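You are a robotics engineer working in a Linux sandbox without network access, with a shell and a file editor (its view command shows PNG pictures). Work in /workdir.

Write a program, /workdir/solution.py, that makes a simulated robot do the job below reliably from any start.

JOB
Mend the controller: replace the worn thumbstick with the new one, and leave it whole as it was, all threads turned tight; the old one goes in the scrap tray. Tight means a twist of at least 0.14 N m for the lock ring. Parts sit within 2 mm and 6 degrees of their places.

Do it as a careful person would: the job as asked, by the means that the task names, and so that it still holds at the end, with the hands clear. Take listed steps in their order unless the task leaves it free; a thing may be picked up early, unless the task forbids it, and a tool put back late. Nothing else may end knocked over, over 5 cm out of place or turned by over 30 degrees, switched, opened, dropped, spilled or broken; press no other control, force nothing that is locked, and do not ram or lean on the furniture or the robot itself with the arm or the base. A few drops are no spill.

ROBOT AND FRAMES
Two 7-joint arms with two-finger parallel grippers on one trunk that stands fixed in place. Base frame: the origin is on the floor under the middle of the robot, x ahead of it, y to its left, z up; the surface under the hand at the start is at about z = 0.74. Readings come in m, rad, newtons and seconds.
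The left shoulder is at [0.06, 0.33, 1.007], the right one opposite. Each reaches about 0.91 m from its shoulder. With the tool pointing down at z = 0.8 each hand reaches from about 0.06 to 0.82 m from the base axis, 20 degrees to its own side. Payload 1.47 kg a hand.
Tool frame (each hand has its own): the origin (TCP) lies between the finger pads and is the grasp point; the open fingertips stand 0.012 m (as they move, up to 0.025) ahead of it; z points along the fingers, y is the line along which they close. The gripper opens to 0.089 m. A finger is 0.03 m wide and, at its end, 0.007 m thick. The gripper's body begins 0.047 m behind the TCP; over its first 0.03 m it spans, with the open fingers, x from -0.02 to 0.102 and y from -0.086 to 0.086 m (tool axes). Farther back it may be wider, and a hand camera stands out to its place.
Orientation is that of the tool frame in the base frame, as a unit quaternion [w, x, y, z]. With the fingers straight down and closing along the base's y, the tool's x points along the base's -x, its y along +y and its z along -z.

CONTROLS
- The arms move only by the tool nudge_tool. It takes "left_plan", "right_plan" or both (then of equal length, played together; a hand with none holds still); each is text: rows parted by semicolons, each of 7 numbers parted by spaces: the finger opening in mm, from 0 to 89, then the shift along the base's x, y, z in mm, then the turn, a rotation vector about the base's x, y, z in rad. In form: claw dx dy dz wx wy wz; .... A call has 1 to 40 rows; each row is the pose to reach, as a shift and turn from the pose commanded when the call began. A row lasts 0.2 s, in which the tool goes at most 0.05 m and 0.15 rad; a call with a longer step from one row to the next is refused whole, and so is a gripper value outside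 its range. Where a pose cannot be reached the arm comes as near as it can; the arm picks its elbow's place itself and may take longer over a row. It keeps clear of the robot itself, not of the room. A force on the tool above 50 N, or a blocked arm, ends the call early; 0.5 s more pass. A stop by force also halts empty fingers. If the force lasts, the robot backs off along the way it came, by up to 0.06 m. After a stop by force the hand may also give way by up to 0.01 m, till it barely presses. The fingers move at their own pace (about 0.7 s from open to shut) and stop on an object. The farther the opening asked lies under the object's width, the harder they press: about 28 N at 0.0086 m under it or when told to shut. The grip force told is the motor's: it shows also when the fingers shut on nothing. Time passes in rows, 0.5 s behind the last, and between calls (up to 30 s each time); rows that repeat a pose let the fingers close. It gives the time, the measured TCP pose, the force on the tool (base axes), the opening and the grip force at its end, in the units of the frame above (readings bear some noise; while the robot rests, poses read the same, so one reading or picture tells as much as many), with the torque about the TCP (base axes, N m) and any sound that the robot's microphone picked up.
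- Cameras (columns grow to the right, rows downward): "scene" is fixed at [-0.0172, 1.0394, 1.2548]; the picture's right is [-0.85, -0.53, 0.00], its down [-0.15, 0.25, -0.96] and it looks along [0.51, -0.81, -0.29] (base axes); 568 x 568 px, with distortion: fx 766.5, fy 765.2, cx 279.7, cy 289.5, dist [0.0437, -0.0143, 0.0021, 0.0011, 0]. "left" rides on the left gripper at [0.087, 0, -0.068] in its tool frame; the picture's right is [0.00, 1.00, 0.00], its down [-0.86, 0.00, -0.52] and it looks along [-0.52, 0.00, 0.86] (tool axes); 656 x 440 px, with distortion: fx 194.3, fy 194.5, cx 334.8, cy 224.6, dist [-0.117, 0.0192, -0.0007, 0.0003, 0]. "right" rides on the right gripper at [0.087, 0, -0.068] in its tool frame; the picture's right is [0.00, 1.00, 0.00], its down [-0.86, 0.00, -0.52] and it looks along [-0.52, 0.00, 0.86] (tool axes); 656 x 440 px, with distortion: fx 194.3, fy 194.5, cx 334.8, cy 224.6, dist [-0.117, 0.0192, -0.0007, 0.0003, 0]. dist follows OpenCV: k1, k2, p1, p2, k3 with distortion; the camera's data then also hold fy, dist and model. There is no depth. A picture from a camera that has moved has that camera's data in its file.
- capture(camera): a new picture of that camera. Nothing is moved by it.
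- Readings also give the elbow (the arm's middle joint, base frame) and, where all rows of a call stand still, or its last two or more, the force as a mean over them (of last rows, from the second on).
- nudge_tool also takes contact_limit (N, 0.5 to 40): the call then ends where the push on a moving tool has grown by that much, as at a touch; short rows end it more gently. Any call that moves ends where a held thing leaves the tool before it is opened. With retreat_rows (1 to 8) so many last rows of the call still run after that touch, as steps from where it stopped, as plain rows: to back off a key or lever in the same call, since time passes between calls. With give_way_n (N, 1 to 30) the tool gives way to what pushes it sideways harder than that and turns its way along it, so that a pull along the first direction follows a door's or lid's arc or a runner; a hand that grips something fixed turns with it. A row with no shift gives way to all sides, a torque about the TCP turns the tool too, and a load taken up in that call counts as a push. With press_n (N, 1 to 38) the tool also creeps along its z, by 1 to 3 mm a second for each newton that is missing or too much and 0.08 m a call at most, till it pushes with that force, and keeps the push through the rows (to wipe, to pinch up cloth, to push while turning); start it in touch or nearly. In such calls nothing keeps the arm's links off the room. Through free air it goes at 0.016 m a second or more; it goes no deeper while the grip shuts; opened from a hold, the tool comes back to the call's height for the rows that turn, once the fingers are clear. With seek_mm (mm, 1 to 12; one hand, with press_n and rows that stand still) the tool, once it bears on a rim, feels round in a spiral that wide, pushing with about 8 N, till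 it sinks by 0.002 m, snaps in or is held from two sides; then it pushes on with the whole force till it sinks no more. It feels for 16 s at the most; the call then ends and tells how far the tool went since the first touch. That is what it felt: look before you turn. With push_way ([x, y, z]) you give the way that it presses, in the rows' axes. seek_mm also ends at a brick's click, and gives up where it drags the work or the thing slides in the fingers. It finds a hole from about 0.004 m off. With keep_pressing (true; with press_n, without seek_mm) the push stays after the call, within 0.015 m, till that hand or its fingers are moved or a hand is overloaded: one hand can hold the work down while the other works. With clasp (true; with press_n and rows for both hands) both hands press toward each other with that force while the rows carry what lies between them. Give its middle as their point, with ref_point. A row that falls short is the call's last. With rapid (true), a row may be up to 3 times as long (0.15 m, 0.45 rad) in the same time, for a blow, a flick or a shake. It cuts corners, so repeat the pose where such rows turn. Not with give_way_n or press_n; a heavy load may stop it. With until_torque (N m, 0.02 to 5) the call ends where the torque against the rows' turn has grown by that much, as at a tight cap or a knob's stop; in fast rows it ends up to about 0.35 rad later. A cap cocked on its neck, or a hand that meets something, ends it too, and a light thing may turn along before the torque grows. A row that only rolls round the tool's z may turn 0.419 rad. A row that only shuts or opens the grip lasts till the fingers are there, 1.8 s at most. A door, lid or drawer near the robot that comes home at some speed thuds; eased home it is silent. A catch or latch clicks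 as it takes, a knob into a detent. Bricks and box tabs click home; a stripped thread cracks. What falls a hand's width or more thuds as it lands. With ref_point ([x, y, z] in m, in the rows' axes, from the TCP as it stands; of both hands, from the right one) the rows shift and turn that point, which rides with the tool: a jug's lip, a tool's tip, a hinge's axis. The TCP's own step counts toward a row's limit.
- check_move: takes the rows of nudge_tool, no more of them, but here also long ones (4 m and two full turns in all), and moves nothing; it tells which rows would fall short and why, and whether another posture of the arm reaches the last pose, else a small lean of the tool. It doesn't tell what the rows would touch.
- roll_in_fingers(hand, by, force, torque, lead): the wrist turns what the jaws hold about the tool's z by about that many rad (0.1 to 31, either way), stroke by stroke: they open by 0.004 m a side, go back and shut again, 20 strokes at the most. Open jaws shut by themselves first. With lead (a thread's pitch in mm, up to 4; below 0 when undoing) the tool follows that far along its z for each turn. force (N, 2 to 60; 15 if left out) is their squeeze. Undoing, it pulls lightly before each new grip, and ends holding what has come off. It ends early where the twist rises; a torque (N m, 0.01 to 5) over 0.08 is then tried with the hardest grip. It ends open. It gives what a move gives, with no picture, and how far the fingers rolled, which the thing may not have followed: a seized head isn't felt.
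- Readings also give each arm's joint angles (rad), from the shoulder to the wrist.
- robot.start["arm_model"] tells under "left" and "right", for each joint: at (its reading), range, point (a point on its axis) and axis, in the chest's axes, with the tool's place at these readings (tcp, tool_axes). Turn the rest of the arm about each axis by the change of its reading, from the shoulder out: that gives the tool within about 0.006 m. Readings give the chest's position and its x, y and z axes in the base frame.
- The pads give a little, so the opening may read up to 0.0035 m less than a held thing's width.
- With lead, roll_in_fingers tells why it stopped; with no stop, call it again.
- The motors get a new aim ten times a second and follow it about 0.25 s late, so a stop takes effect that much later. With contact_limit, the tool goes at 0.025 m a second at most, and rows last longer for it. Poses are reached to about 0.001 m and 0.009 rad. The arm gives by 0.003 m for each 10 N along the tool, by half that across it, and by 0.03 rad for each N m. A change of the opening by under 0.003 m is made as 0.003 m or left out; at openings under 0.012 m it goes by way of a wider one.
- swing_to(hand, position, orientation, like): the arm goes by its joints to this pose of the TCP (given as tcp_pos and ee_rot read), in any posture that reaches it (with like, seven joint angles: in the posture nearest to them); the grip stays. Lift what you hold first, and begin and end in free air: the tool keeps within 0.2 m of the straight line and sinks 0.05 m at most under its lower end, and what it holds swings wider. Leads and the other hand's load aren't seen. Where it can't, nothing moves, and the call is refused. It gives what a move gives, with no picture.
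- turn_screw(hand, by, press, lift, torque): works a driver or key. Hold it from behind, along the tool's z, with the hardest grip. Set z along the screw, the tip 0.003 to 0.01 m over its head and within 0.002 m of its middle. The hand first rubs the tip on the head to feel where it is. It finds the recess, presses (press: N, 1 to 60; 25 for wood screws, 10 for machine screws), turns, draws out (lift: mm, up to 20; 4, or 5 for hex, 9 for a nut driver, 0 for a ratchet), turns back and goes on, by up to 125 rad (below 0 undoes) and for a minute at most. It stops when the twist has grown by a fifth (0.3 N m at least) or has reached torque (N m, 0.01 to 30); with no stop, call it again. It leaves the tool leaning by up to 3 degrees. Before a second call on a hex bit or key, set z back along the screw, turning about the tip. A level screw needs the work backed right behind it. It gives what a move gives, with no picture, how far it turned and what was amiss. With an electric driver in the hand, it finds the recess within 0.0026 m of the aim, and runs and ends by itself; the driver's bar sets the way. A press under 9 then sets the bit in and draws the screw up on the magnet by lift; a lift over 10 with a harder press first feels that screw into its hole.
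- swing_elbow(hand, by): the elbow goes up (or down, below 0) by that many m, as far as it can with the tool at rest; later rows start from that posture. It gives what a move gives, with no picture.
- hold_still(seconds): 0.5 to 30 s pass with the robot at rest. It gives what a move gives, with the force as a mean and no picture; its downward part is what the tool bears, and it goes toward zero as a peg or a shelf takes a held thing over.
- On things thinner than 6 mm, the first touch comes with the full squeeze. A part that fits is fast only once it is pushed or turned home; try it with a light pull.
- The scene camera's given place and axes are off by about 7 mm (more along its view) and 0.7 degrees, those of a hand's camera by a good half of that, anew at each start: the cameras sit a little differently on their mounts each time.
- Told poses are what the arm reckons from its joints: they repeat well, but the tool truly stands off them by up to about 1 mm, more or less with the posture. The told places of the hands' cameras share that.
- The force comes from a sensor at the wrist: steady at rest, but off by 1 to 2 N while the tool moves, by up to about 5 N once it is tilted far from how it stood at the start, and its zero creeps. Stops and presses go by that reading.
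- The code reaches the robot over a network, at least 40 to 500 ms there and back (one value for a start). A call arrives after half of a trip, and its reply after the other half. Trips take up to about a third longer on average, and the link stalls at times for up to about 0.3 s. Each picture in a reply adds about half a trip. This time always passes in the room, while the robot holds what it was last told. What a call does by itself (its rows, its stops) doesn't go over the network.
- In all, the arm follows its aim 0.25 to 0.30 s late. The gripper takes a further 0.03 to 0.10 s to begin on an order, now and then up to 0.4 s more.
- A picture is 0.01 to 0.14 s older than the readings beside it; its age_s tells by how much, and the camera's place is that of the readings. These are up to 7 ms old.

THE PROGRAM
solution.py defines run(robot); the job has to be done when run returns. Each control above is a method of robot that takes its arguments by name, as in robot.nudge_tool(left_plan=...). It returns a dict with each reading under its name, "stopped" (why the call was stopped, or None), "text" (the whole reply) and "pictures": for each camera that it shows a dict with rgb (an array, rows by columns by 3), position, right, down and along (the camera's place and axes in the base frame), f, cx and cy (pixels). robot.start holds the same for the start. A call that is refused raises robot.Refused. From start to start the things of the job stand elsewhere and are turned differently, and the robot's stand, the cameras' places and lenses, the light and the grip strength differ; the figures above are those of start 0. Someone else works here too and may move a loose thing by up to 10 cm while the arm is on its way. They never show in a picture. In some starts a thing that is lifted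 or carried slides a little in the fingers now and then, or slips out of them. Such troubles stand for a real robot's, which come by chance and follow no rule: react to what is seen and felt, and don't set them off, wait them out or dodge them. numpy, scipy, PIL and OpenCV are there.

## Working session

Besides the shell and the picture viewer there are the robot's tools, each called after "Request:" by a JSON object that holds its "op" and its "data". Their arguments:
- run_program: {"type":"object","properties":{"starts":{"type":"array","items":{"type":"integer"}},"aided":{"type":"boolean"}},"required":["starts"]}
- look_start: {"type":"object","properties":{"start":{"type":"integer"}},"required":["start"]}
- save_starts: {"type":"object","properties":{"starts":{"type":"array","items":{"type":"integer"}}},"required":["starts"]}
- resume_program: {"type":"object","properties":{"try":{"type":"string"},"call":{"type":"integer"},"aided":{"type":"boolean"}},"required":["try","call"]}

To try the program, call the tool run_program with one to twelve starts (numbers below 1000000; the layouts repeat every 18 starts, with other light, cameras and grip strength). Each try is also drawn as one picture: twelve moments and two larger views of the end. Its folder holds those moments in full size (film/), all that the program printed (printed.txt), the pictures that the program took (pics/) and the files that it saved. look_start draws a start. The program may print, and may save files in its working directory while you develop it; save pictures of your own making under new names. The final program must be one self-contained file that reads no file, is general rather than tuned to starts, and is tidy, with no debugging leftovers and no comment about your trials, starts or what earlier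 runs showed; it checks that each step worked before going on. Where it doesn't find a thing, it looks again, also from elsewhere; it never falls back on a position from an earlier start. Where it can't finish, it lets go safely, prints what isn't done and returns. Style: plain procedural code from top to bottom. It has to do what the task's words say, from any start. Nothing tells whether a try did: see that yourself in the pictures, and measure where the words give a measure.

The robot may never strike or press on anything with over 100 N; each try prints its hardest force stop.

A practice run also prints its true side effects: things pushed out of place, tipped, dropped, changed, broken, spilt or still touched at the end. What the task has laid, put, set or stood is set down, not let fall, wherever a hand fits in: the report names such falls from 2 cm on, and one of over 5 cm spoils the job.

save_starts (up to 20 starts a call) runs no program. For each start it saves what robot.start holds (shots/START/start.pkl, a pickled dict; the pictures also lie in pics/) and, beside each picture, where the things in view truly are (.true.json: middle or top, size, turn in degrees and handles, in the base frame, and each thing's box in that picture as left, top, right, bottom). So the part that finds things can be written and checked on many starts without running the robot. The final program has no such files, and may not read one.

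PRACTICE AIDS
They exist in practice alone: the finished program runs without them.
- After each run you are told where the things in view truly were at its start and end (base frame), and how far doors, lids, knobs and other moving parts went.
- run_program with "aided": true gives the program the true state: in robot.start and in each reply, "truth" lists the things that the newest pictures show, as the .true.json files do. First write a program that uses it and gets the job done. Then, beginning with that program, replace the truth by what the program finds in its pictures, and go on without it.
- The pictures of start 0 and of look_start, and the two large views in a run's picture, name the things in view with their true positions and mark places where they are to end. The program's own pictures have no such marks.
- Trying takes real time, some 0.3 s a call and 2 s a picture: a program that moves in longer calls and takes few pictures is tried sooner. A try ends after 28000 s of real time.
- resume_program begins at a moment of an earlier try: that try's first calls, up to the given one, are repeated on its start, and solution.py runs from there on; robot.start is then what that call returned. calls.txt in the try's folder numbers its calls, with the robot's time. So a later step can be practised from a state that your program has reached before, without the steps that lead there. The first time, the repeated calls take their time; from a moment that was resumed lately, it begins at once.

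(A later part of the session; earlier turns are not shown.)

```bash
cd /workdir && ls -la && cat vis.py && cat dev.py
```

```text
total 92
drwxr-xr-x  7 agent agent  4096 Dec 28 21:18 .
drwxr-xr-x 22 root  root   4096 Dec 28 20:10 ..
-rw-r--r--  1 agent agent   706 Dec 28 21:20 G.json
-rw-r--r--  1 agent agent  6053 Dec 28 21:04 aided.py
-rw-r--r--  1 agent agent  2018 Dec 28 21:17 dev.py
-rw-r--r--  1 agent agent  2646 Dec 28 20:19 lib0.py
-rw-r--r--  1 agent agent  4145 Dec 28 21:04 lib1.py
drwxr-xr-x  2 agent agent  4096 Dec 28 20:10 pics
drwxr-xr-x 18 agent agent  4096 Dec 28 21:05 runs
drwxr-xr-x 20 agent agent  4096 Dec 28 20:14 shots
-rw-r--r--  1 agent agent 10198 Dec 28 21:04 solution.py
drwxr-xr-x  3 agent agent  4096 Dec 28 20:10 start0
-rw-r--r--  1 agent agent   391 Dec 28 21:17 t1.py
-rw-r--r--  1 agent agent  1454 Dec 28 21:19 t2.py
drwxr-xr-x  2 agent agent  4096 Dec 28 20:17 tmp
-rw-r--r--  1 agent agent  1701 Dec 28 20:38 util.py
-rw-r--r--  1 agent agent  9161 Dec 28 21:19 vis.py
import numpy as np, cv2
from scipy.spatial.transform import Rotation
from scipy.ndimage import map_coordinates
MM=1e-3
def frame(pos=(0,0,0),rotvec=(0,0,0)):
    m=np.eye(4); m[:3,:3]=Rotation.from_rotvec(rotvec).as_matrix(); m[:3,3]=pos; return m
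def apply(m,p): return p@m[:3,:3].T+m[:3,3]
def circle(r,z,facing=0,x=0,y=0,n=48):
    a=(np.arange(n)+.5)*2*np.pi/n; c,s,o=np.cos(a),np.sin(a),0*a
    return np.stack([x+r*c,y+r*s,z+o,-s,c,o,facing*c,facing*s,o],1)
def line(a,b,n,facing=(0,0,0)):
    a,b=np.array(a,float),np.array(b,float); t=np.linspace(.12,.88,n)[:,None]
    return np.hstack([a+t*(b-a),np.tile([*(b-a)/np.linalg.norm(b-a),*facing],(n,1))])
def wall(a,b,top,n):
    out=np.array([b[1]-a[1],a[0]-b[0],0.])
    return np.vstack([line((*a,top),(*b,top),n,-out),line((*a,0),(*b,0),n,out)])
def moved(e,m): return np.hstack([apply(m,e[:,:3]),e[:,3:6]@m[:3,:3].T,e[:,6:]@m[:3,:3].T])
def fourfold(e,x=0):
    return np.vstack([moved(e,frame((x,0,0),(0,0,k*np.pi/2))) for k in range(4)])
def mirrored(e): return np.vstack([e,e*np.tile([1,-1,1],3)])
def shape(edges,tubes=(),boxes=()):
    e=np.vstack(edges); e[:,:3]*=MM
    return {'edges':e,'tubes':np.reshape(tubes,(-1,6))*MM,'boxes':np.reshape(boxes,(-1,6))*MM}
def joined(*items):
    return {'edges':np.vstack([s['edges']+[*at,0,0,0,0,0,0] for s,at in items]),
            'tubes':np.vstack([s['tubes']+[at[0],at[1],0,0,at[2],at[2]] for s,at in items]),
            'boxes':np.vstack([s['boxes']+np.repeat(at,2) for s,at in items])}
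def tip_ahead(gap): return float(np.interp(gap,[0,.03,.042,.054,.068,.089],[.0252,.0252,.024,.022,.019,.012]))
def make_view(pic,r,hand='left'):
    cam=np.eye(4); cam[:3,:3]=Rotation.from_matrix(np.stack([pic['right'],pic['down'],pic['along']],1)).as_matrix(); cam[:3,3]=pic['position']
    q=r[hand+'_ee_rot']; tool=np.eye(4); tool[:3,:3]=Rotation.from_quat([*q[1:],q[0]]).as_matrix(); tool[:3,3]=r[hand+'_tcp_pos']
    img=cv2.GaussianBlur(pic['rgb'].astype(np.float32),(0,0),0.7)
    return {'pic':pic,'cam':cam,'tool':tool,'gap':r[hand+'_finger_gap'],'img':img}
def pixels(view,cam,p):
    pic=view['pic']; q=(p-cam[:3,3])@cam[:3,:3]; z=np.maximum(q[...,2],1e-4)
    x,y=q[...,0]/z,q[...,1]/z; k1,k2,p1,p2,k3=pic['dist']; r2=x*x+y*y
    k=1+r2*(k1+r2*(k2+r2*k3))
    return np.stack([pic['f']*(x*k+2*p1*x*y+p2*(r2+2*x*x))+pic['cx'],pic['fy']*(y*k+p1*(r2+2*y*y)+2*p2*x*y)+pic['cy']],-1)
def sample(img,uv):
    flat=uv.reshape(-1,2)[:,::-1].T
    return np.stack([map_coordinates(img[...,c],flat,order=1,mode='nearest') for c in range(img.shape[2])],-1).reshape(*uv.shape[:-1],-1)
def hits_boxes(eye,p,boxes):
    d=(eye-p)[:,None,:]; d=np.where(np.abs(d)<1e-9,1e-9,d)
    a=(boxes[:,0::2]-p[:,None,:])/d; b=(boxes[:,1::2]-p[:,None,:])/d
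    lo=np.minimum(a,b).max(2); hi=np.maximum(a,b).min(2)
    return (np.minimum(hi,1)-np.maximum(lo,0)>0).any(1)
def hand_boxes(gap):
    g=gap/2; t=tip_ahead(gap)
    return np.array([[-.016,.016,g-.001,g+.009,t-.05,t+.001],[-.016,.016,-g-.009,-g+.001,t-.05,t+.001],
                     [-.011,.011,g,g+.018,t-.05,t-.006],[-.011,.011,-g-.018,-g,t-.05,t-.006],[-.035,.035,-.09,.09,-.2,t-.048]])
def behind_hand(view,cam,p):
    back=np.linalg.inv(view['tool'])
    return hits_boxes(apply(back,cam[:3,3]),apply(back,p),hand_boxes(view['gap']))
def visible(view,cam,shp,pose):
    p=shp['edges'][:,:3]; eye=apply(np.linalg.inv(pose),cam[:3,3])
    d=eye-p; d/=np.linalg.norm(d,axis=1,keepdims=True)
    hidden=behind_hand(view,cam,apply(pose,p))|((d*shp['edges'][:,6:]).sum(1)<0)
    if len(shp['boxes']): hidden|=hits_boxes(eye,p+d*.0005,shp['boxes']+np.tile([.0003,-.0003],3))
    q=p[:,None]+d[:,None]*np.geomspace(.0012,.12,45)[:,None]
    for x,y,r0,r1,z0,z1 in shp['tubes']:
        r=np.hypot(q[...,0]-x,q[...,1]-y)
        hidden|=((r>r0+.0002*np.sign(r0))&(r<r1-.0002)&(q[...,2]>z0+.0002)&(q[...,2]<z1-.0002)).any(1)
    uv=pixels(view,cam,apply(pose,p)); h,w=view['img'].shape[:2]
    return ~hidden&(uv>6).all(1)&(uv<[w-7,h-7]).all(1)
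def outline(view,cam,edges,pose):
    e=moved(edges,pose); uv=pixels(view,cam,e[:,:3]); t=pixels(view,cam,e[:,:3]+1e-4*e[:,3:6])-uv
    t/=np.linalg.norm(t,axis=1,keepdims=True)+1e-12
    return uv,t[:,::-1]*[1,-1]
def contrast(view,uv,n):
    a,b=sample(view['img'],uv+.7*n),sample(view['img'],uv-.7*n)
    step=a-b; tint=step-step.mean(-1,keepdims=True)
    return np.sqrt((step**2+2*tint**2).mean(-1)),(a+b).mean(-1)/2+25
def strength(step,level):
    s=(step/level/.07)**2
    return s/(1+s)
def find_edges(view,uv,n,reach):
    s=np.arange(-reach-.5,reach+.51,.25)
    step,level=contrast(view,uv[:,None]+s[:,None]*n[:,None],n[:,None])
    step=cv2.GaussianBlur(step,(7,1),1.2)
    peak=np.zeros_like(step,bool); peak[:,1:-1]=(step[:,1:-1]>=step[:,:-2])&(step[:,1:-1]>step[:,2:])
    k=np.clip(np.argmax(peak*step*np.exp(-.5*(s/reach)**2),1),1,len(s)-2); i=np.arange(len(k))
    a,b,c=step[i,k-1],step[i,k],step[i,k+1]
    off=s[k]+.125*(a-c)/np.minimum(a-2*b+c,-1e-6)*peak[i,k]
    return off,strength(b,level[i,k])*peak[i,k]
def nudged(pose,x):
    m=pose.copy(); m[:3,3]+=x[:3]; m[:3,:3]=Rotation.from_rotvec(x[3:]).as_matrix()@pose[:3,:3]; return m
def fit(views,shp,pose,slack,fix,fix_slack=np.zeros(6),reaches=(3,2,1.5,1.2,1.2),dump=None):
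    sigma=np.r_[slack,fix_slack].astype(float); free=np.flatnonzero(sigma); x=np.zeros(12)
    for reach in reaches:
        found=[]
        for v in views:
            cam=v['cam']@nudged(fix,x[6:]); m=nudged(pose,x[:6]); ok=visible(v,cam,shp,m)
            uv,n=outline(v,cam,shp['edges'][ok],m); off,w=find_edges(v,uv,n,reach)
            found.append((v,shp['edges'][ok,:3],uv+off[:,None]*n,n,w,ok))
        weight=np.concatenate([f[4] for f in found])
        def miss(x):
            m,c=nudged(pose,x[:6]),nudged(fix,x[6:])
            return np.concatenate([((pixels(v,v['cam']@c,apply(m,p))-uv)*n).sum(1) for v,p,uv,n,*_ in found])
        jac=np.stack([(miss(x+1e-5*np.eye(12)[i])-miss(x))/1e-5 for i in free],1)
        for _ in range(4):
            r=miss(x); w=weight/(1+(r/(.25*reach))**2)
            x[free]-=np.linalg.solve(jac.T@(w[:,None]*jac)+np.diag(sigma[free]**-2),jac.T@(w*r)+x[free]/sigma[free]**2)
    r=miss(x)
    if dump is not None: dump+=found
    return nudged(pose,x[:6]),nudged(fix,x[6:]),float(np.mean(weight*np.exp(-(r/.7)**2)))
def search(view,shp,pose,fix,span,step,yaws=(0,),rounds=2):
    cam=view['cam']@fix; g=np.arange(-span,span+step/2,step); shifts=np.array([[x,y,0] for x in g for y in g])
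    for _ in range(rounds):
        e=shp['edges'][visible(view,cam,shp,pose)]
        uv,n=outline(view,cam,e,pose)
        sc=strength(*contrast(view,pixels(view,cam,apply(pose,e[:,:3])+shifts[:,None]),n)).mean(1)
        pose=nudged(pose,np.r_[shifts[np.argmax(sc)],0,0,0])
        best=[]
        for a in yaws:
            m=nudged(pose,np.r_[0,0,0,0,0,a]); e=shp['edges'][visible(view,cam,shp,m)]
            best.append((strength(*contrast(view,*outline(view,cam,e,m))).mean(),a))
        pose=nudged(pose,np.r_[0,0,0,0,0,max(best)[1]])
    return pose
G0=dict(ringR=27,ringRb=27.2,ringZb=0.5,ringZt=11.8,ringr=21.8,ringZl=6,ringrl=21.8,ringZi=12,
 plR=21,plZ=16.7,flR=23.5,flZ=0.3,hR=8.3,hX=7,bR=4,bX=-10.5,bY=8,hZ=17,
 coR=10.9,coRb=10.9,coZb=0.4,coZt=7.6,cor=7.8,corb=7.8,coZi=7.8,coZib=0.3,
 sA=8.4,sZ=11,sZb=0.2,tA=5.5,tZ0=2,tZ1=9,capR=7,capZ=32.6,capZb=25.5,capRb=7,
 cX1=40,cX0=-116,cY=40,cZ=6,tbX1=-27.5,tbX0=-52.5,tbY=62.5,tbZ=3,boR=4.1,boX=-40,boY=52,boZ=5,
 ringAt=42,plateAt=49,bdR=23.5,bdZ=49,soA=9.7,soX=7)
def shapes(G):
    g=type('g',(),G)
    ring=shape([circle(g.ringRb,g.ringZb,1),circle(g.ringR,g.ringZt,-1),circle(g.ringr,g.ringZi,1),circle(g.ringrl,g.ringZl,-1)],[[0,0,22,26.8,6,11.8],[0,0,24,26.8,.3,7]])
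    plate=shape([circle(g.plR,g.plZ,-1),circle(g.flR,g.flZ,1),circle(g.hR,g.hZ,0,g.hX,0,24),mirrored(circle(g.bR,g.hZ,0,g.bX,g.bY,16))],[[0,0,0,20.8,1,16.6],[0,0,0,23,.3,2]])
    collar=shape([circle(g.coRb,g.coZb,1,n=32),circle(g.coR,g.coZt,-1,n=32),circle(g.cor,g.coZi,1,n=24),circle(g.corb,g.coZib,-1,n=24)],[[0,0,8.2,10.5,.8,7.2]])
    a=g.sA; o=(1,0,0)
    side=np.vstack([line((a,-a,g.sZ),(a,a,g.sZ),8),line((a,-g.tA,g.tZ0),(a,g.tA,g.tZ0),5,(1,0,-.25)),line((a,-g.tA,g.tZ1),(a,g.tA,g.tZ1),5,(1,0,-.4)),mirrored(line((a,g.tA,g.tZ0),(a,g.tA,g.tZ1),3,(1,0,-.25)))])
    stick=shape([fourfold(side),circle(g.capR,g.capZ,-1,n=28),circle(g.capRb,g.capZb,1,n=28)],[[0,0,0,6.9,25.5,32.6],[0,0,0,6.5,11,16]],[[-8.4,8.4,-8.4,8.4,0,11]])
    half=np.vstack([wall((g.cX1,0),(g.cX1,g.cY),g.cZ,8),wall((g.cX1,g.cY),(-24,g.cY),g.cZ,12),wall((-56,g.cY),(g.cX0,g.cY),g.cZ,12),wall((g.cX0,g.cY),(g.cX0,18),g.cZ,4),
        wall((g.tbX1,43),(g.tbX1,g.tbY),g.tbZ,4),wall((g.tbX0,g.tbY),(g.tbX0,43),g.tbZ,4),wall((g.tbX1,g.tbY),(g.tbX0,g.tbY),g.tbZ,5)])
    cradle=shape([mirrored(half)],[[0,0,0,26,25,45],[0,0,0,16,6,25]],[[g.cX0,g.cX1,-g.cY,g.cY,0,g.cZ],[-118,-20,-19,19,10,42],[-96,-62,-30,30,6,36]])
    whole=joined((cradle,(0,0,0)),(ring,(0,0,g.ringAt*MM)),(plate,(0,0,g.plateAt*MM)))
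    whole['tubes']=np.vstack([whole['tubes'],np.array([7,0,0,7.5,66,77.5])*MM])
    return dict(ring=ring,plate=plate,collar=collar,stick=stick,cradle=cradle,whole=whole)
from vis import *
from util import pk,save,gam
import util,glob,json,os
NAMES=dict(ring='lock ring',plate='face plate',collar='dust collar',stick='new thumbstick')
def LV(D,n):
    d=pk(D+'/'+n+'.pkl'); v=make_view(d['pic'],d['r']); v['truth']={t['name']:t for t in d['truth'] or [] if 'centre' in t}; v['name']=D+'/'+n; return v
def draw(v,fix,shp,pose,half=45,k=4):
    cam=v['cam']@fix; ok=visible(v,cam,shp,pose); uv=pixels(v,cam,apply(pose,shp['edges'][ok,:3]))
    c=np.round((uv.max(0)+uv.min(0))/2).astype(int); half=max(half,int((uv.max(0)-uv.min(0)).max()/2)+6); k=400/(2*half)
    M=np.array([[k,0,-(c[0]-half)*k],[0,k,-(c[1]-half)*k]],float)
    im=gam(cv2.warpAffine(v['pic']['rgb'],M,(400,400),flags=cv2.INTER_CUBIC),0.7).copy()
    for p in uv@M[:,:2].T+M[:,2]: cv2.circle(im,(int(p[0]*16),int(p[1]*16)),16,(255,0,255),-1,cv2.LINE_AA,4)
    return im
def sheet(name,ims,n=4):
    ims=list(ims)+[ims[0]*0]*(-len(ims)%n); save(name,np.vstack([np.hstack(ims[i:i+n]) for i in range(0,len(ims),n)]))
def calib(D,SH,names=None,dump=None):
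    vs=[LV(D,n) for n in names or ['cal%d'%i for i in range(9)]]
    c=vs[1]['truth']['face plate']['centre']; pose0=frame([c[0],c[1],0.74]); fix=np.eye(4); pose=pose0
    rough=[]
    for v in vs:
        m=search(v,SH['whole'],pose0,fix,0.012,0.001,rounds=1)
        m,_,q=fit([v],SH['whole'],m,[.01,.01,.01,0,0,.02],fix); rough.append(m)
    from scipy.optimize import least_squares
    P=SH['whole']['edges'][::20,:3]
    def f(x):
        return np.concatenate([(pixels(v,v['cam']@nudged(fix,x[4:]),apply(nudged(pose0,np.r_[x[:3],0,0,x[3]]),P))-pixels(v,v['cam'],apply(m,P))).ravel() for v,m in zip(vs,rough)]+[[x[2]*1e5]])
    x=least_squares(f,np.zeros(10),loss='soft_l1',x_scale=.001).x
    pose=nudged(pose0,np.r_[x[:3],0,0,x[3]]); fix=nudged(fix,x[4:])
    pose,fix,q=fit(vs,SH['whole'],pose,[.01,.01,0,0,0,.02],fix,[.01]*3+[.02]*3,reaches=(2,1.5,1.2,1.2),dump=dump)
    return vs,pose0,pose,fix,q
RUNS=['runs/007_start1']+sorted(glob.glob('runs/010_start*'))
```

```bash
cd /workdir && cat lib1.py && cat aided.py && cat util.py && cat G.json
```

```text
import numpy as np, cv2, pickle
from scipy.spatial.transform import Rotation as Rot
S = {}
import builtins
LOG=open('log.txt','w')
def print(*a):
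    builtins.print(*a,file=LOG,flush=True)
    if a and str(a[0]).startswith('   !!'): builtins.print(*a)
SH=np.array([0.06,0.33])
def rz(a): return Rot.from_rotvec([0,0,a]).as_matrix()
def ry(a): return Rot.from_rotvec([0,a,0]).as_matrix()
def W(yaw=0.,tilt=0.): return rz(yaw)@ry(-tilt)@np.diag([1.,-1,-1])
def init(robot):
    S['robot']=robot; S['r']=robot.start; S['gap']=89; S['n']=0; S['held']=None; S['last']={}; S['rec']=[]
def pose(h='left'):
    r=S['r']; q=r[h+'_ee_rot']
    return np.array(r[h+'_tcp_pos']), Rot.from_quat([q[1],q[2],q[3],q[0]]).as_matrix()
def show(tag='',h='left'):
    r=S['r']; p,R=pose(h)
    print(tag,'#%d t=%.1f'%(S['n'],r['clock']),np.round(p*1000,1),np.round(Rot.from_matrix(R@W().T).as_rotvec(),3),'F',r[h+'_wrist_force'],'Tz',r[h+'_ft_torque'][2],'gap',r[h+'_finger_gap'],r[h+'_grasp_force'],(r['stopped'] or '')[:70],'q7',r[h+'_joint angles'][6], r.get('sound',''))
def T(name):
    return S['last'].get(name)
def watch(r):
    for t in r.get('truth',[]):
        if 'centre' not in t: continue
        o=S['last'].get(t['name']); S['last'][t['name']]=t
        if t['name']==S['held']:
            p,R=pose(); rel=R.T@(np.array(t['centre'])-p)*1000
            if S.get('rel') is not None and np.linalg.norm(rel-S['rel'])>2.0: print('   !!SLIDE #%d t=%.1f'%(S['n'],S['r']['clock']),t['name'],np.round(S['rel'],1),'->',np.round(rel,1),t['centre'],t['yaw'],t['tilt'],'gap',S['r']['left_finger_gap']); S['rel']=rel
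            if S.get('rel') is None: S['rel']=rel
        elif o and np.linalg.norm(np.array(o['centre'])-t['centre'])>0.012: print('   !!MOVED #%d t=%.1f'%(S['n'],S['r']['clock']),t['name'],o['centre'],o['yaw'],'->',t['centre'],t['yaw'],t['tilt'],'tcp',S['r']['left_tcp_pos'])
def hold(name): S['held']=name; S['rel']=None; watch(S['r'])
def call(name,**kw):
    r=getattr(S['robot'],name)(**kw); S['n']+=1
    if 'left_tcp_pos' in r: S['r']=r
    watch(r)
    ex=[l for l in r['text'].split('\n') if not l.startswith(('left','right','chest','clock','stops so','stopped: stopped in row')) and name!='capture']
    if S['held'] and name=='nudge_tool' and (S['r']['left_finger_gap']<0.005 or S['r']['left_grasp_force']<2): print('   !!LOST',S['held'],ex,r['stopped']); S['held']=None; raise Lost()
    if ex: print('      ',name,[e[:200] for e in ex])
    return r
def rows(rs,h='left',**kw):
    plan='; '.join('%.1f %.2f %.2f %.2f %.4f %.4f %.4f'%tuple(x) for x in rs)
    S['gap']=rs[-1][0]
    return call('nudge_tool',**{h+'_plan':plan},**kw)
def shift(d,w=(0,0,0),gap=None,step=0.04,astep=0.14,hold=0,**kw):
    d=np.array(d,float); w=np.array(w,float)
    g=S['gap'] if gap is None else gap
    n=int(max(1,np.ceil(np.linalg.norm(d)/step),np.ceil(np.linalg.norm(w)/astep)))
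    rs=[[g,*(d*1000*k/n),*(w*k/n)] for k in range(1,n+1)]
    rs+= [rs[-1]]*hold
    return rows(rs,**kw)
def move(p=None,R=None,**kw):
    p0,R0=pose()
    d=np.zeros(3) if p is None else np.array(p)-p0
    w=np.zeros(3) if R is None else Rot.from_matrix(R@R0.T).as_rotvec()
    return shift(d,w,**kw)
def exact(p,R,**kw):
    move(p,R,**kw)
    for i in range(3):
        p0,R0=pose()
        if np.linalg.norm(p0-p)<0.0003 and Rot.from_matrix(R@R0.T).magnitude()<0.006: break
        move(p,R)
def grip(gap,n=1):
    return rows([[gap,0,0,0,0,0,0]]*n)
def snap(name,cam='left'):
    r=call('capture',camera=cam)
    pic=r['pictures'][cam]
    pickle.dump({'pic':pic,'r':{k:v for k,v in S['r'].items() if k not in('pictures','text')},'truth':r.get('truth')},open(name+'.pkl','wb'))
    return pic
def tr(*names):
    for t in S['last'].values():
        if any(n in t['name'] for n in names): print('      T',t['name'],t['centre'],t['yaw'],t['tilt'],t['foot_top_z'])
def fk(model,q):
    M=np.eye(3); t=np.zeros(3)
    for a,p,ax,x in zip(model['at'],model['point'],model['axis'],q):
        Rj=Rot.from_rotvec(np.array(ax)*(x-a)).as_matrix(); p=np.array(p)
        t=t+M@(p-Rj@p); M=M@Rj
    return M@np.array(model['tcp'])+t, M@np.array(model['tool_axes']).T
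def reach_pose(p):
    d=p[:2]-SH; az=np.arctan2(d[1],d[0]); r=np.linalg.norm(d)
    tilt=float(np.clip((r-0.69)/0.22,0,0.6))
    return az,tilt
def setdown(p,z,R,gap,name):
    move([p[0],p[1],pose()[0][2]],R); move([p[0],p[1],z+0.008],R)
    snap(name+'_low')
    shift([0,0,-0.016],step=0.002,contact_limit=3); show('down '+name)
    hold(None); grip(gap); shift([0,0,0.07]); snap(name+'_put')
def job(robot):
    init(robot); watch(robot.start)
    st=robot.start
    q=[0.15,0.05,0,1.45,0,1.64,-2.6]
    p,R=fk(st['arm_model']['right'],q); p=p+st['chest position']; x=Rot.from_matrix(R).as_quat()
    call('swing_to',hand='right',position=list(p),orientation=[x[3],*x[:3]],like=q); print(np.round(p,3),S['r']['right_joint angles'],S['r']['right_elbow'])
    snap('scene0','scene')
    c=np.array(T('face plate')['centre']); c[2]=0
    Z=lambda z: np.array([0,0,z])
    move([0.48,0.1,1.0],W(-1.57)); move([0.5,0.05,1.0],W(0)); show('over'); snap('over0')
    move([0.55,-0.03,0.98],W(-0.3,0.3)); snap('over1')
    move(c+[-0.06,0,0.93],W(0)); snap('cal0')
    for i,(a,back,z) in enumerate([(0,0.0,0.86),(1.6,0.0,0.86),(2.4,0.06,0.86),(0,0.07,0.86),(-1.6,0.07,0.86),(-1.6,0,0.85),(-2.8,0,0.85),(-1.4,0.03,0.88)]):
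        move(c+Z(z)-rz(a)@[back,0,0],W(a)); snap('cal%d'%(i+1))
    move(c+Z(0.85),W(0),gap=68); exact(c+Z(0.83),W(0)); snap('ring_pre'); move(c+Z(0.8055),W(0),contact_limit=5); show('ring'); snap('ring_at')
    q7=S['r']['left_joint angles'][6]
    for i in range(3):
        r=call('roll_in_fingers',hand='left',by=-18,lead=-2.0,force=20); show('undo')
        if r['stopped']: break
    S['gap']=40; hold('lock ring'); tr('ring'); snap('ring_off')
    shift([0,0,0.035],step=0.01); shift([0,0,0],[0,0,q7-S['r']['left_joint angles'][6]],astep=0.4); snap('ring_up')
    n=np.array(T('new thumbstick')['centre'])
    spots=[c+[dx,dy,0] for dy in (0.11,0.2,0.29) for dx in (0,-0.09,-0.18)]
    spots=[s for s in spots if np.linalg.norm(s[:2]-n[:2])>0.085]
    setdown(spots[0],0.7635,W(),68,'ring')
    move(c+Z(0.86),W(),gap=56); exact(c+Z(0.84),W()); snap('plate_pre'); move(c+Z(0.8185),W(),contact_limit=5); grip(30); show('plate'); hold('face plate'); snap('plate_grip')
    shift([0,0,0.035],step=0.007); snap('plate_up')
    setdown(spots[1],0.7695,W(),56,'plate')
    k=c+[0.007,0,0]; off=np.array([0.004,0,0])
    move(k+off+Z(0.87),W(),gap=34); exact(k+off+Z(0.85),W()); snap('collar_pre'); move(k+off+Z(0.8215),W(),contact_limit=5); grip(18); show('collar'); hold('dust collar'); snap('collar_grip')
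    shift([0,0,0.03],step=0.007); snap('collar_up')
    setdown(spots[2],0.7665,W(),34,'collar')
    move(k+off+Z(0.87),W(),gap=29); exact(k+off+Z(0.85),W()); snap('worn_pre'); move(k+off+Z(0.8145),W(),contact_limit=5); grip(0); show('worn'); hold('worn thumbstick'); snap('worn_grip')
    shift([0,0,0.035],step=0.007); snap('worn_up'); snap('scene1','scene')
    t=np.array(T('scrap tray')['centre']); t[2]=0; az,tilt=reach_pose(t)
    move(t+Z(0.87),W(az,tilt)); show('tray'); snap('tray_pre')
    t=np.array(T('scrap tray')['centre']); t[2]=0; az,tilt=reach_pose(t)
    t=t-rz(az)@[0.03*np.sin(tilt),0,0]
    move(t+Z(0.85),W(az,tilt)); move(t+Z(0.785),W(az,tilt)); shift([0,0,-0.02],step=0.002,contact_limit=3); show('tray down'); hold(None); grip(28); shift(-0.08*W(az,tilt)[:,2]); snap('tray_put'); tr('worn')
    # new stick
    for i in range(6):
        n=np.array(T('new thumbstick')['centre']); n[2]=0; az,tilt=reach_pose(n)
        R=W(az,tilt); g=n+Z(0.767)-R[:,2]*0.021
        move([*g[:2],0.87],R,gap=40); snap('new_far'); move(g+Z(0.03),R); snap('new_pre')
        if np.linalg.norm(np.array(T('new thumbstick')['centre'])[:2]-n[:2])>0.002: shift([0,0,0.06]); continue
        move(g,R,contact_limit=4); snap('new_at')
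        if np.linalg.norm(np.array(T('new thumbstick')['centre'])[:2]-n[:2])>0.002: shift([0,0,0.08]); continue
        grip(0); show('cap'); hold('new thumbstick'); snap('new_cap'); break
    shift([0,0,0.09]); 
    cur=np.radians(T('new thumbstick')['yaw']); turn=(-cur+np.pi/4)%(np.pi/2)-np.pi/4
    setdown(spots[3],g[2],W(az+turn,tilt),34,'new')
    tr('new')
    def pick(name,tag,z,gap,squeeze,off=0.0,sym=None):
        for i in range(5):
            t=T(name); n=np.array(t['centre']); n[2]=0
            yaw=0 if sym is None else (np.radians(t['yaw']+90)+sym/2)%sym-sym/2
            R=W(yaw); g=n+R[:,0]*off+Z(z)
            move([*(g-R[:,0]*0.05)[:2],0.85],R,gap=gap); snap(tag+'_see'); exact(g+Z(0.035),R); snap(tag+'_hov')
            if np.linalg.norm(np.array(T(name)['centre'])[:2]-n[:2])>0.002: shift([0,0,0.06]); continue
            move(g,R,contact_limit=4); snap(tag+'_at2')
            if np.linalg.norm(np.array(T(name)['centre'])[:2]-n[:2])>0.002: shift([0,0,0.08]); continue
            grip(squeeze); show('pick '+tag); hold(name); snap(tag+'_grip2'); return
    def put(tag,p,zhov,z,gap):
        move([*pose()[0][:2],zhov+0.004]); move(p+Z(zhov+0.004),W()); exact(p+Z(zhov),W()); snap(tag+'_over')
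        move(p+Z(z-0.003),step=0.002,contact_limit=5); show('in '+tag); snap(tag+'_in'); hold(None)
        if gap: grip(gap); shift([0,0,0.04]); snap(tag+'_done')
    pick('new thumbstick','new',0.7705,30,0,0.004,np.pi/2); put('new',k+off,0.845,0.8145,28); tr('new')
    pick('dust collar','collar',0.7665,34,18,0.004); put('collar',k+off,0.848,0.8215,34); tr('collar')
    pick('face plate','plate',0.7695,58,30,0,2*np.pi); put('plate',c,0.851,0.8185,56); tr('plate')
    pick('lock ring','ring',0.7635,70,40); put('ring',c,0.845,0.807,None); tr('ring')
    grip(68); snap('ring_sat'); tr('ring'); exact(c+Z(0.8085),W())
    for i in range(3):
        r=call('roll_in_fingers',hand='left',by=18,lead=2.0,force=20,torque=0.2); show('tight'); tr('ring')
        if r['stopped']: break
    S['gap']=68; shift([0,0,0.08]); snap('end'); tr('')

class Lost(Exception): pass
def run(robot):
    try: job(robot)
    except Lost:
        call('hold_still',seconds=1); snap('lost0'); snap('lost_scene','scene'); shift([0,0,0.08]); snap('lost1'); tr('')
    LOG.close()
import pickle, json, numpy as np, cv2
def load(s):
    return pickle.load(open(f'/workdir/shots/{s}/start.pkl','rb'))
def truth(s):
    out={}
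    for c in ('scene','left','right'):
        for t in json.load(open(f'/workdir/shots/{s}/pics/000_{c}.true.json'))['things']:
            out.setdefault(t['name']+('_top' if 'top' in t else ''),t)
    return out
def pk(path): return pickle.load(open(path,'rb'))
def proj(pic,P):
    P=np.atleast_2d(P)-pic['position']
    x=P@pic['right']; y=P@pic['down']; z=P@pic['along']
    x=x/z; y=y/z; k1,k2,p1,p2,k3=pic['dist']; r2=x*x+y*y
    k=1+k1*r2+k2*r2*r2+k3*r2**3
    xd=x*k+2*p1*x*y+p2*(r2+2*x*x); yd=y*k+p1*(r2+2*y*y)+2*p2*x*y
    return np.stack([pic['f']*xd+pic['cx'],pic['fy']*yd+pic['cy']],-1)
def view(pic,target,half,n=600,up=(0,0,1)):
    "virtual pinhole view towards target"
    a=np.array(target)-pic['position']; a/=np.linalg.norm(a)
    r=np.cross(a,up); r/=np.linalg.norm(r); d=np.cross(a,r)
    u=np.linspace(-half,half,n); U,V=np.meshgrid(u,u)
    P=np.array(target)+U[...,None]*r+V[...,None]*d
    uv=proj(pic,P.reshape(-1,3)).reshape(n,n,2).astype(np.float32)
    return cv2.remap(pic['rgb'],uv[...,0],uv[...,1],cv2.INTER_CUBIC)
def save(name,im): cv2.imwrite('/workdir/tmp/'+name+'.png',np.ascontiguousarray(im[...,::-1]) if im.ndim==3 else im)
def gam(im,g=0.6): return (255*(im/255.)**g).astype(np.uint8)
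def ortho(pic,x0,x1,y0,y1,z,res):
    "top view: x up, y left"
    xs=np.arange(x1,x0,-res); ys=np.arange(y1,y0,-res)
    Y,X=np.meshgrid(ys,xs)
    P=np.stack([X,Y,np.full_like(X,z)],-1)
    uv=proj(pic,P.reshape(-1,3)).reshape(*X.shape,2).astype(np.float32)
    return cv2.remap(pic['rgb'],uv[...,0],uv[...,1],cv2.INTER_CUBIC)
{"ringR": 27.34, "ringRb": 27.14, "ringZb": 0.39, "ringZt": 10.26, "ringr": 21.08, "ringZl": 6, "ringrl": 21.8, "ringZi": 9.48, "plR": 20.95, "plZ": 16.62, "flR": 23.5, "flZ": 0.3, "hR": 8.31, "hX": 7.04, "bR": 4.01, "bX": -10.51, "bY": 8.0, "hZ": 17, "coR": 10.9, "coRb": 10.9, "coZb": 0.4, "coZt": 7.6, "cor": 7.8, "corb": 7.8, "coZi": 7.8, "coZib": 0.3, "sA": 8.4, "sZ": 11, "sZb": 0.2, "tA": 5.5, "tZ0": 2, "tZ1": 9, "capR": 7, "capZ": 32.6, "capZb": 25.5, "capRb": 7, "cX1": 39.88, "cX0": -114.85, "cY": 39.88, "cZ": 6.38, "tbX1": -27.74, "tbX0": -52.14, "tbY": 62.11, "tbZ": 2.75, "boR": 4.1, "boX": -40, "boY": 52, "boZ": 5, "ringAt": 42, "plateAt": 49, "bdR": 23.5, "bdZ": 49, "soA": 9.7, "soX": 7}
```

```bash
cd /workdir && cat t1.py t2.py && ls runs runs/010_start0 && cat runs/010_start0/log.txt | head -80
```

```text
from dev import *
import time
SH=shapes(G0); np.set_printoptions(precision=2,suppress=True)
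for D in RUNS:
    t=time.time(); vs,p0,p,fix,q=calib(D,SH)
    print(D,(p-p0)[:3,3]*1000,np.degrees(np.arctan2(p[1,0],p[0,0])).round(2),fix[:3,3]*1000,np.degrees(Rotation.from_matrix(fix[:3,:3]).as_rotvec()),round(q,2),round(time.time()-t,1))
sheet('a',[draw(v,fix,SH['whole'],p) for v in vs[:8]])
from dev import *
from scipy.optimize import least_squares
np.set_printoptions(precision=2,suppress=True,linewidth=150)
G=dict(G0)
keys='ringR ringRb ringZb ringZt plR plZ hR hX bR bX bY cX1 cX0 cY cZ tbX1 tbX0 tbY tbZ ringr ringZi'.split()
for it in range(3):
    SH=shapes(G); data=[]
    for D in RUNS:
        dump=[]; vs,p0,p,fix,q=calib(D,SH,dump=dump); data.append((p,fix,dump))
        if it==2: print(D,(p-p0)[:3,3]*1000,np.degrees(np.arctan2(p[1,0],p[0,0])).round(2),fix[:3,3]*1000,np.degrees(Rotation.from_matrix(fix[:3,:3]).as_rotvec()),round(q,2))
    def f(x):
        g=dict(G); g.update({k:G[k]+x[i] for i,k in enumerate(keys)}); E=shapes(g)['whole']['edges'][:,:3]; out=[x[:len(keys)]*0.3]
        for j,(p,fix,dump) in enumerate(data):
            y=x[len(keys)+9*j:][:9]*1e-3; m=nudged(p,np.r_[y[:2],0,0,0,y[2]*10]); c=nudged(fix,np.r_[y[3:6],y[6:]*10])
            out+=[np.sqrt(w)*((pixels(v,v['cam']@c,apply(m,E[ok]))-uv)*n).sum(1) for v,_,uv,n,w,ok in dump]
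        return np.concatenate(out)
    r=least_squares(f,np.zeros(len(keys)+9*len(data)),loss='cauchy',f_scale=.35,max_nfev=8,diff_step=None)
    G.update({k:round(float(G[k]+r.x[i]),2) for i,k in enumerate(keys)}); print({k:G[k] for k in keys},np.median(abs(r.fun)))
json.dump(G,open('G.json','w'))

for D in RUNS[3:6]:
    vs,p0,p,fix,q=calib(D,SH)
    print(np.array([(fit([v],SH['whole'],p,[.01,.01,.01,0,0,.02],fix,reaches=(1.5,1.2))[0]-p)[:3,3]*1000 for v in vs]).T)
runs:
002_start9
003_start9
004_start9
005_start9
006_start9
007_start1
008_start1
009_start1
010_start0
010_start13
010_start14
010_start17
010_start2
010_start5
010_start7
010_start8

runs/010_start0:
cal0.pkl
cal1.pkl
cal2.pkl
cal3.pkl
cal4.pkl
cal5.pkl
cal6.pkl
cal7.pkl
cal8.pkl
calls.txt
collar_at2.pkl
collar_done.pkl
collar_grip.pkl
collar_grip2.pkl
collar_hov.pkl
collar_in.pkl
collar_low.pkl
collar_over.pkl
collar_pre.pkl
collar_put.pkl
collar_see.pkl
collar_up.pkl
end.pkl
film
film.png
log.txt
new_at.pkl
new_at2.pkl
new_cap.pkl
new_done.pkl
new_far.pkl
new_grip2.pkl
new_hov.pkl
new_in.pkl
new_low.pkl
new_over.pkl
new_pre.pkl
new_put.pkl
new_see.pkl
over0.pkl
over1.pkl
pics
plate_at2.pkl
plate_done.pkl
plate_grip.pkl
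plate_grip2.pkl
plate_hov.pkl
plate_in.pkl
plate_low.pkl
plate_over.pkl
plate_pre.pkl
plate_put.pkl
plate_see.pkl
plate_up.pkl
printed.txt
ring_at.pkl
ring_at2.pkl
ring_grip2.pkl
ring_hov.pkl
ring_in.pkl
ring_low.pkl
ring_off.pkl
ring_over.pkl
ring_pre.pkl
ring_put.pkl
ring_sat.pkl
ring_see.pkl
ring_up.pkl
scene0.pkl
scene1.pkl
solution.py
tray_pre.pkl
tray_put.pkl
worn_grip.pkl
worn_pre.pkl
worn_up.pkl
[ 0.534 -0.258  1.152] [0.346, 0.054, -0.202, 1.447, 0.009, 1.642, -2.606] [0.1269, -0.3171, 1.297]
over #4 t=5.6 [ 489.1  233.9 1026.3] [-0.003  0.005 -2.428] F [0.0, 0.4, 0.0] Tz 0.0 gap 0.0887 0.2  q7 3.061 
ring #32 t=40.1 [675.  140.3 805.7] [ 0.     0.    -0.004] F [-0.2, -0.1, 0.0] Tz 0.0 gap 0.0679 0.1  q7 -0.258 
       roll_in_fingers ['fingers rolled: -15.533', 'strokes: 6', 'stopped: it has come off its thread and is still held']
undo #34 t=102.8 [674.7 140.7 815.7] [ 0.012 -0.012  2.965] F [-0.2, 0.2, 0.0] Tz 0.0 gap 0.0542 27.3 it has come off its thread and is still held q7 2.723 
      T lock ring [0.675, 0.141, 0.798] 80.0 0 [0.792, 0.804]
       nudge_tool ["stopped in row 6 (left hand): the force on the tool changed by as much as was asked; the commanded pose now lies on the row's line, as far along as the tool got"]
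down ring #42 t=113.5 [584.8 250.2 763.4] [0.    0.006 0.004] F [-0.2, -0.2, 0.4] Tz 0.01 gap 0.0542 27.3 stopped in row 6 (left hand): the force on the tool changed by as much q7 -0.539 
plate #53 t=126.5 [674.5 140.3 818.7] [ 0.002  0.    -0.002] F [-0.2, 0.0, 0.2] Tz 0.01 gap 0.0418 28.1  q7 -0.194 
       nudge_tool ["stopped in row 6 (left hand): the force on the tool changed by as much as was asked; the commanded pose now lies on the row's line, as far along as the tool got"]
down plate #60 t=134.8 [495.1 250.2 769.6] [-0.006 -0.004  0.006] F [-0.4, 0.0, 0.5] Tz 0.0 gap 0.0418 27.6 stopped in row 6 (left hand): the force on the tool changed by as much q7 -0.599 
collar #71 t=146.5 [686.2 140.3 822. ] [ 0.004 -0.006 -0.006] F [-0.3, -0.2, 0.4] Tz 0.01 gap 0.0217 18.9  q7 -0.178 
       nudge_tool ["stopped in row 6 (left hand): the force on the tool changed by as much as was asked; the commanded pose now lies on the row's line, as far along as the tool got"]
down collar #78 t=155.4 [675.2 341.2 766.9] [-0.002  0.006  0.   ] F [-0.2, 0.2, 0.5] Tz 0.01 gap 0.0217 18.3 stopped in row 6 (left hand): the force on the tool changed by as much q7 -0.578 
worn #89 t=167.9 [686.4 140.3 814.5] [ 0.004 -0.004 -0.008] F [-0.3, -0.3, 1.0] Tz 0.01 gap 0.0167 27.9  q7 -0.183 
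tray #94 t=172.4 [580.1  -5.9 869.4] [ 0.002 -0.002 -0.572] F [-0.3, -0.4, 0.4] Tz 0.0 gap 0.0167 27.6  q7 -0.489 
       nudge_tool ["stopped in row 8 (left hand): the force on the tool changed by as much as was asked; the commanded pose now lies on the row's line, as far along as the tool got"]
tray down #98 t=176.9 [581.6  -6.2 774.4] [-0.002  0.004 -0.572] F [-0.3, -0.1, 0.6] Tz 0.0 gap 0.0167 28.4 stopped in row 8 (left hand): the force on the tool changed by as much q7 -0.534 
      T worn thumbstick [0.577, -0.003, 0.76] -123.0 0 [0.744, 0.777]
cap #108 t=188.4 [713.7 219.8 787.8] [ 0.     0.002 -0.166] F [-0.2, 0.2, 0.3] Tz 0.0 gap 0.0136 27.7  q7 -0.456 
       nudge_tool ["stopped in row 6 (left hand): the force on the tool changed by as much as was asked; the commanded pose now lies on the row's line, as far along as the tool got"]
down new #114 t=196.2 [585.3 340.7 787.5] [-0.002  0.     0.18 ] F [-0.3, 0.2, 0.4] Tz 0.0 gap 0.0136 27.9 stopped in row 6 (left hand): the force on the tool changed by as much q7 -0.527 
      T new thumbstick [0.585, 0.341, 0.756] -180.0 0 [0.74, 0.773]
pick new #127 t=208.6 [588.4 340.5 770.8] [-0.002  0.006  0.004] F [-0.3, 0.0, 0.2] Tz 0.0 gap 0.0167 27.5  q7 -0.698 
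       nudge_tool ["stopped in row 16 (left hand): the force on the tool changed by as much as was asked; the commanded pose now lies on the row's line, as far along as the tool got"]
in new #136 t=220.0 [686.1 140.3 819.3] [-0.006  0.    -0.004] F [-0.3, 0.1, 0.2] Tz 0.0 gap 0.0167 27.7 stopped in row 16 (left hand): the force on the tool changed by as muc q7 -0.176 
      T new thumbstick [0.682, 0.14, 0.801] 180.0 0 [0.784, 0.817]
pick collar #150 t=233.0 [674.1 341.  766.2] [0.004 0.008 0.006] F [-0.2, 0.3, 0.4] Tz 0.0 gap 0.0217 18.4  q7 -0.564 
in collar #159 t=244.5 [686.1 139.5 821.3] [-0.002 -0.004 -0.002] F [-1.1, 0.1, 3.6] Tz 0.0 gap 0.0217 18.6  q7 -0.173 
      T dust collar [0.682, 0.139, 0.799] -90.0 0 [0.795, 0.803]
pick plate #173 t=257.7 [496.1 250.6 769.2] [-0.004  0.     0.   ] F [-0.4, 0.1, 0.3] Tz -0.01 gap 0.0418 28.1  q7 -0.576 
       nudge_tool ["stopped in row 18 (left hand): the force on the tool changed by as much as was asked; the commanded pose now lies on the row's line, as far along as the tool got"]
in plate #182 t=270.0 [675.5 140.1 818.5] [-0.008  0.     0.002] F [-0.1, 0.3, 0.7] Tz -0.01 gap 0.0418 27.6 stopped in row 18 (left hand): the force on the tool changed by as muc q7 -0.182 
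      T face plate [0.675, 0.14, 0.798] -89.0 0 [0.789, 0.806]
pick ring #196 t=284.3 [583.6 250.1 763.2] [-0.004 -0.002  0.   ] F [-0.2, 0.0, 0.7] Tz 0.0 gap 0.0542 28.3  q7 -0.522 
       nudge_tool ["stopped in row 21 (left hand): the force on the tool changed by as much as was asked; the commanded pose now lies on the row's line, as far along as the tool got"]
in ring #205 t=296.4 [674.6 140.3 809.4] [0. 0. 0.] F [-0.4, -0.2, 0.5] Tz 0.0 gap 0.0542 27.9 stopped in row 21 (left hand): the force on the tool changed by as muc q7 -0.18 
      T lock ring [0.675, 0.14, 0.792] -91.0 0 [0.786, 0.798]
      T lock ring [0.675, 0.14, 0.792] -91.0 0 [0.786, 0.798]
       roll_in_fingers ['fingers rolled: 12.444', 'strokes: 7', 'stopped: the twist at the wrist rose to the torque asked for']
tight #213 t=358.1 [674.8 140.4 804.8] [ 0.    -0.006  0.026] F [-0.4, -0.2, 0.2] Tz 0.0 gap 0.0685 0.1 the twist at the wrist rose to the torque asked for q7 -0.192 
      T lock ring [0.675, 0.14, 0.788] -84.0 0 [0.782, 0.794]
      T new thumbstick [0.682, 0.14, 0.801] -180.0 0 [0.784, 0.817]
      T face plate [0.675, 0.14, 0.798] -89.0 0 [0.789, 0.806]
      T lock ring [0.675, 0.14, 0.788] -84.0 0 [0.782, 0.794]
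      T worn thumbstick [0.577, -0.003, 0.76] -123.0 0 [0.744, 0.777]
      T scrap tray [0.581, -0.006, 0.753] -85.0 0 [0.74, 0.766]
      T leaflet [0.908, 0.118, 0.873] -84.0 0 [0.74, 1.005]
      T dust collar [0.682, 0.139, 0.799] -90.0 0 [0.795, 0.803]
```

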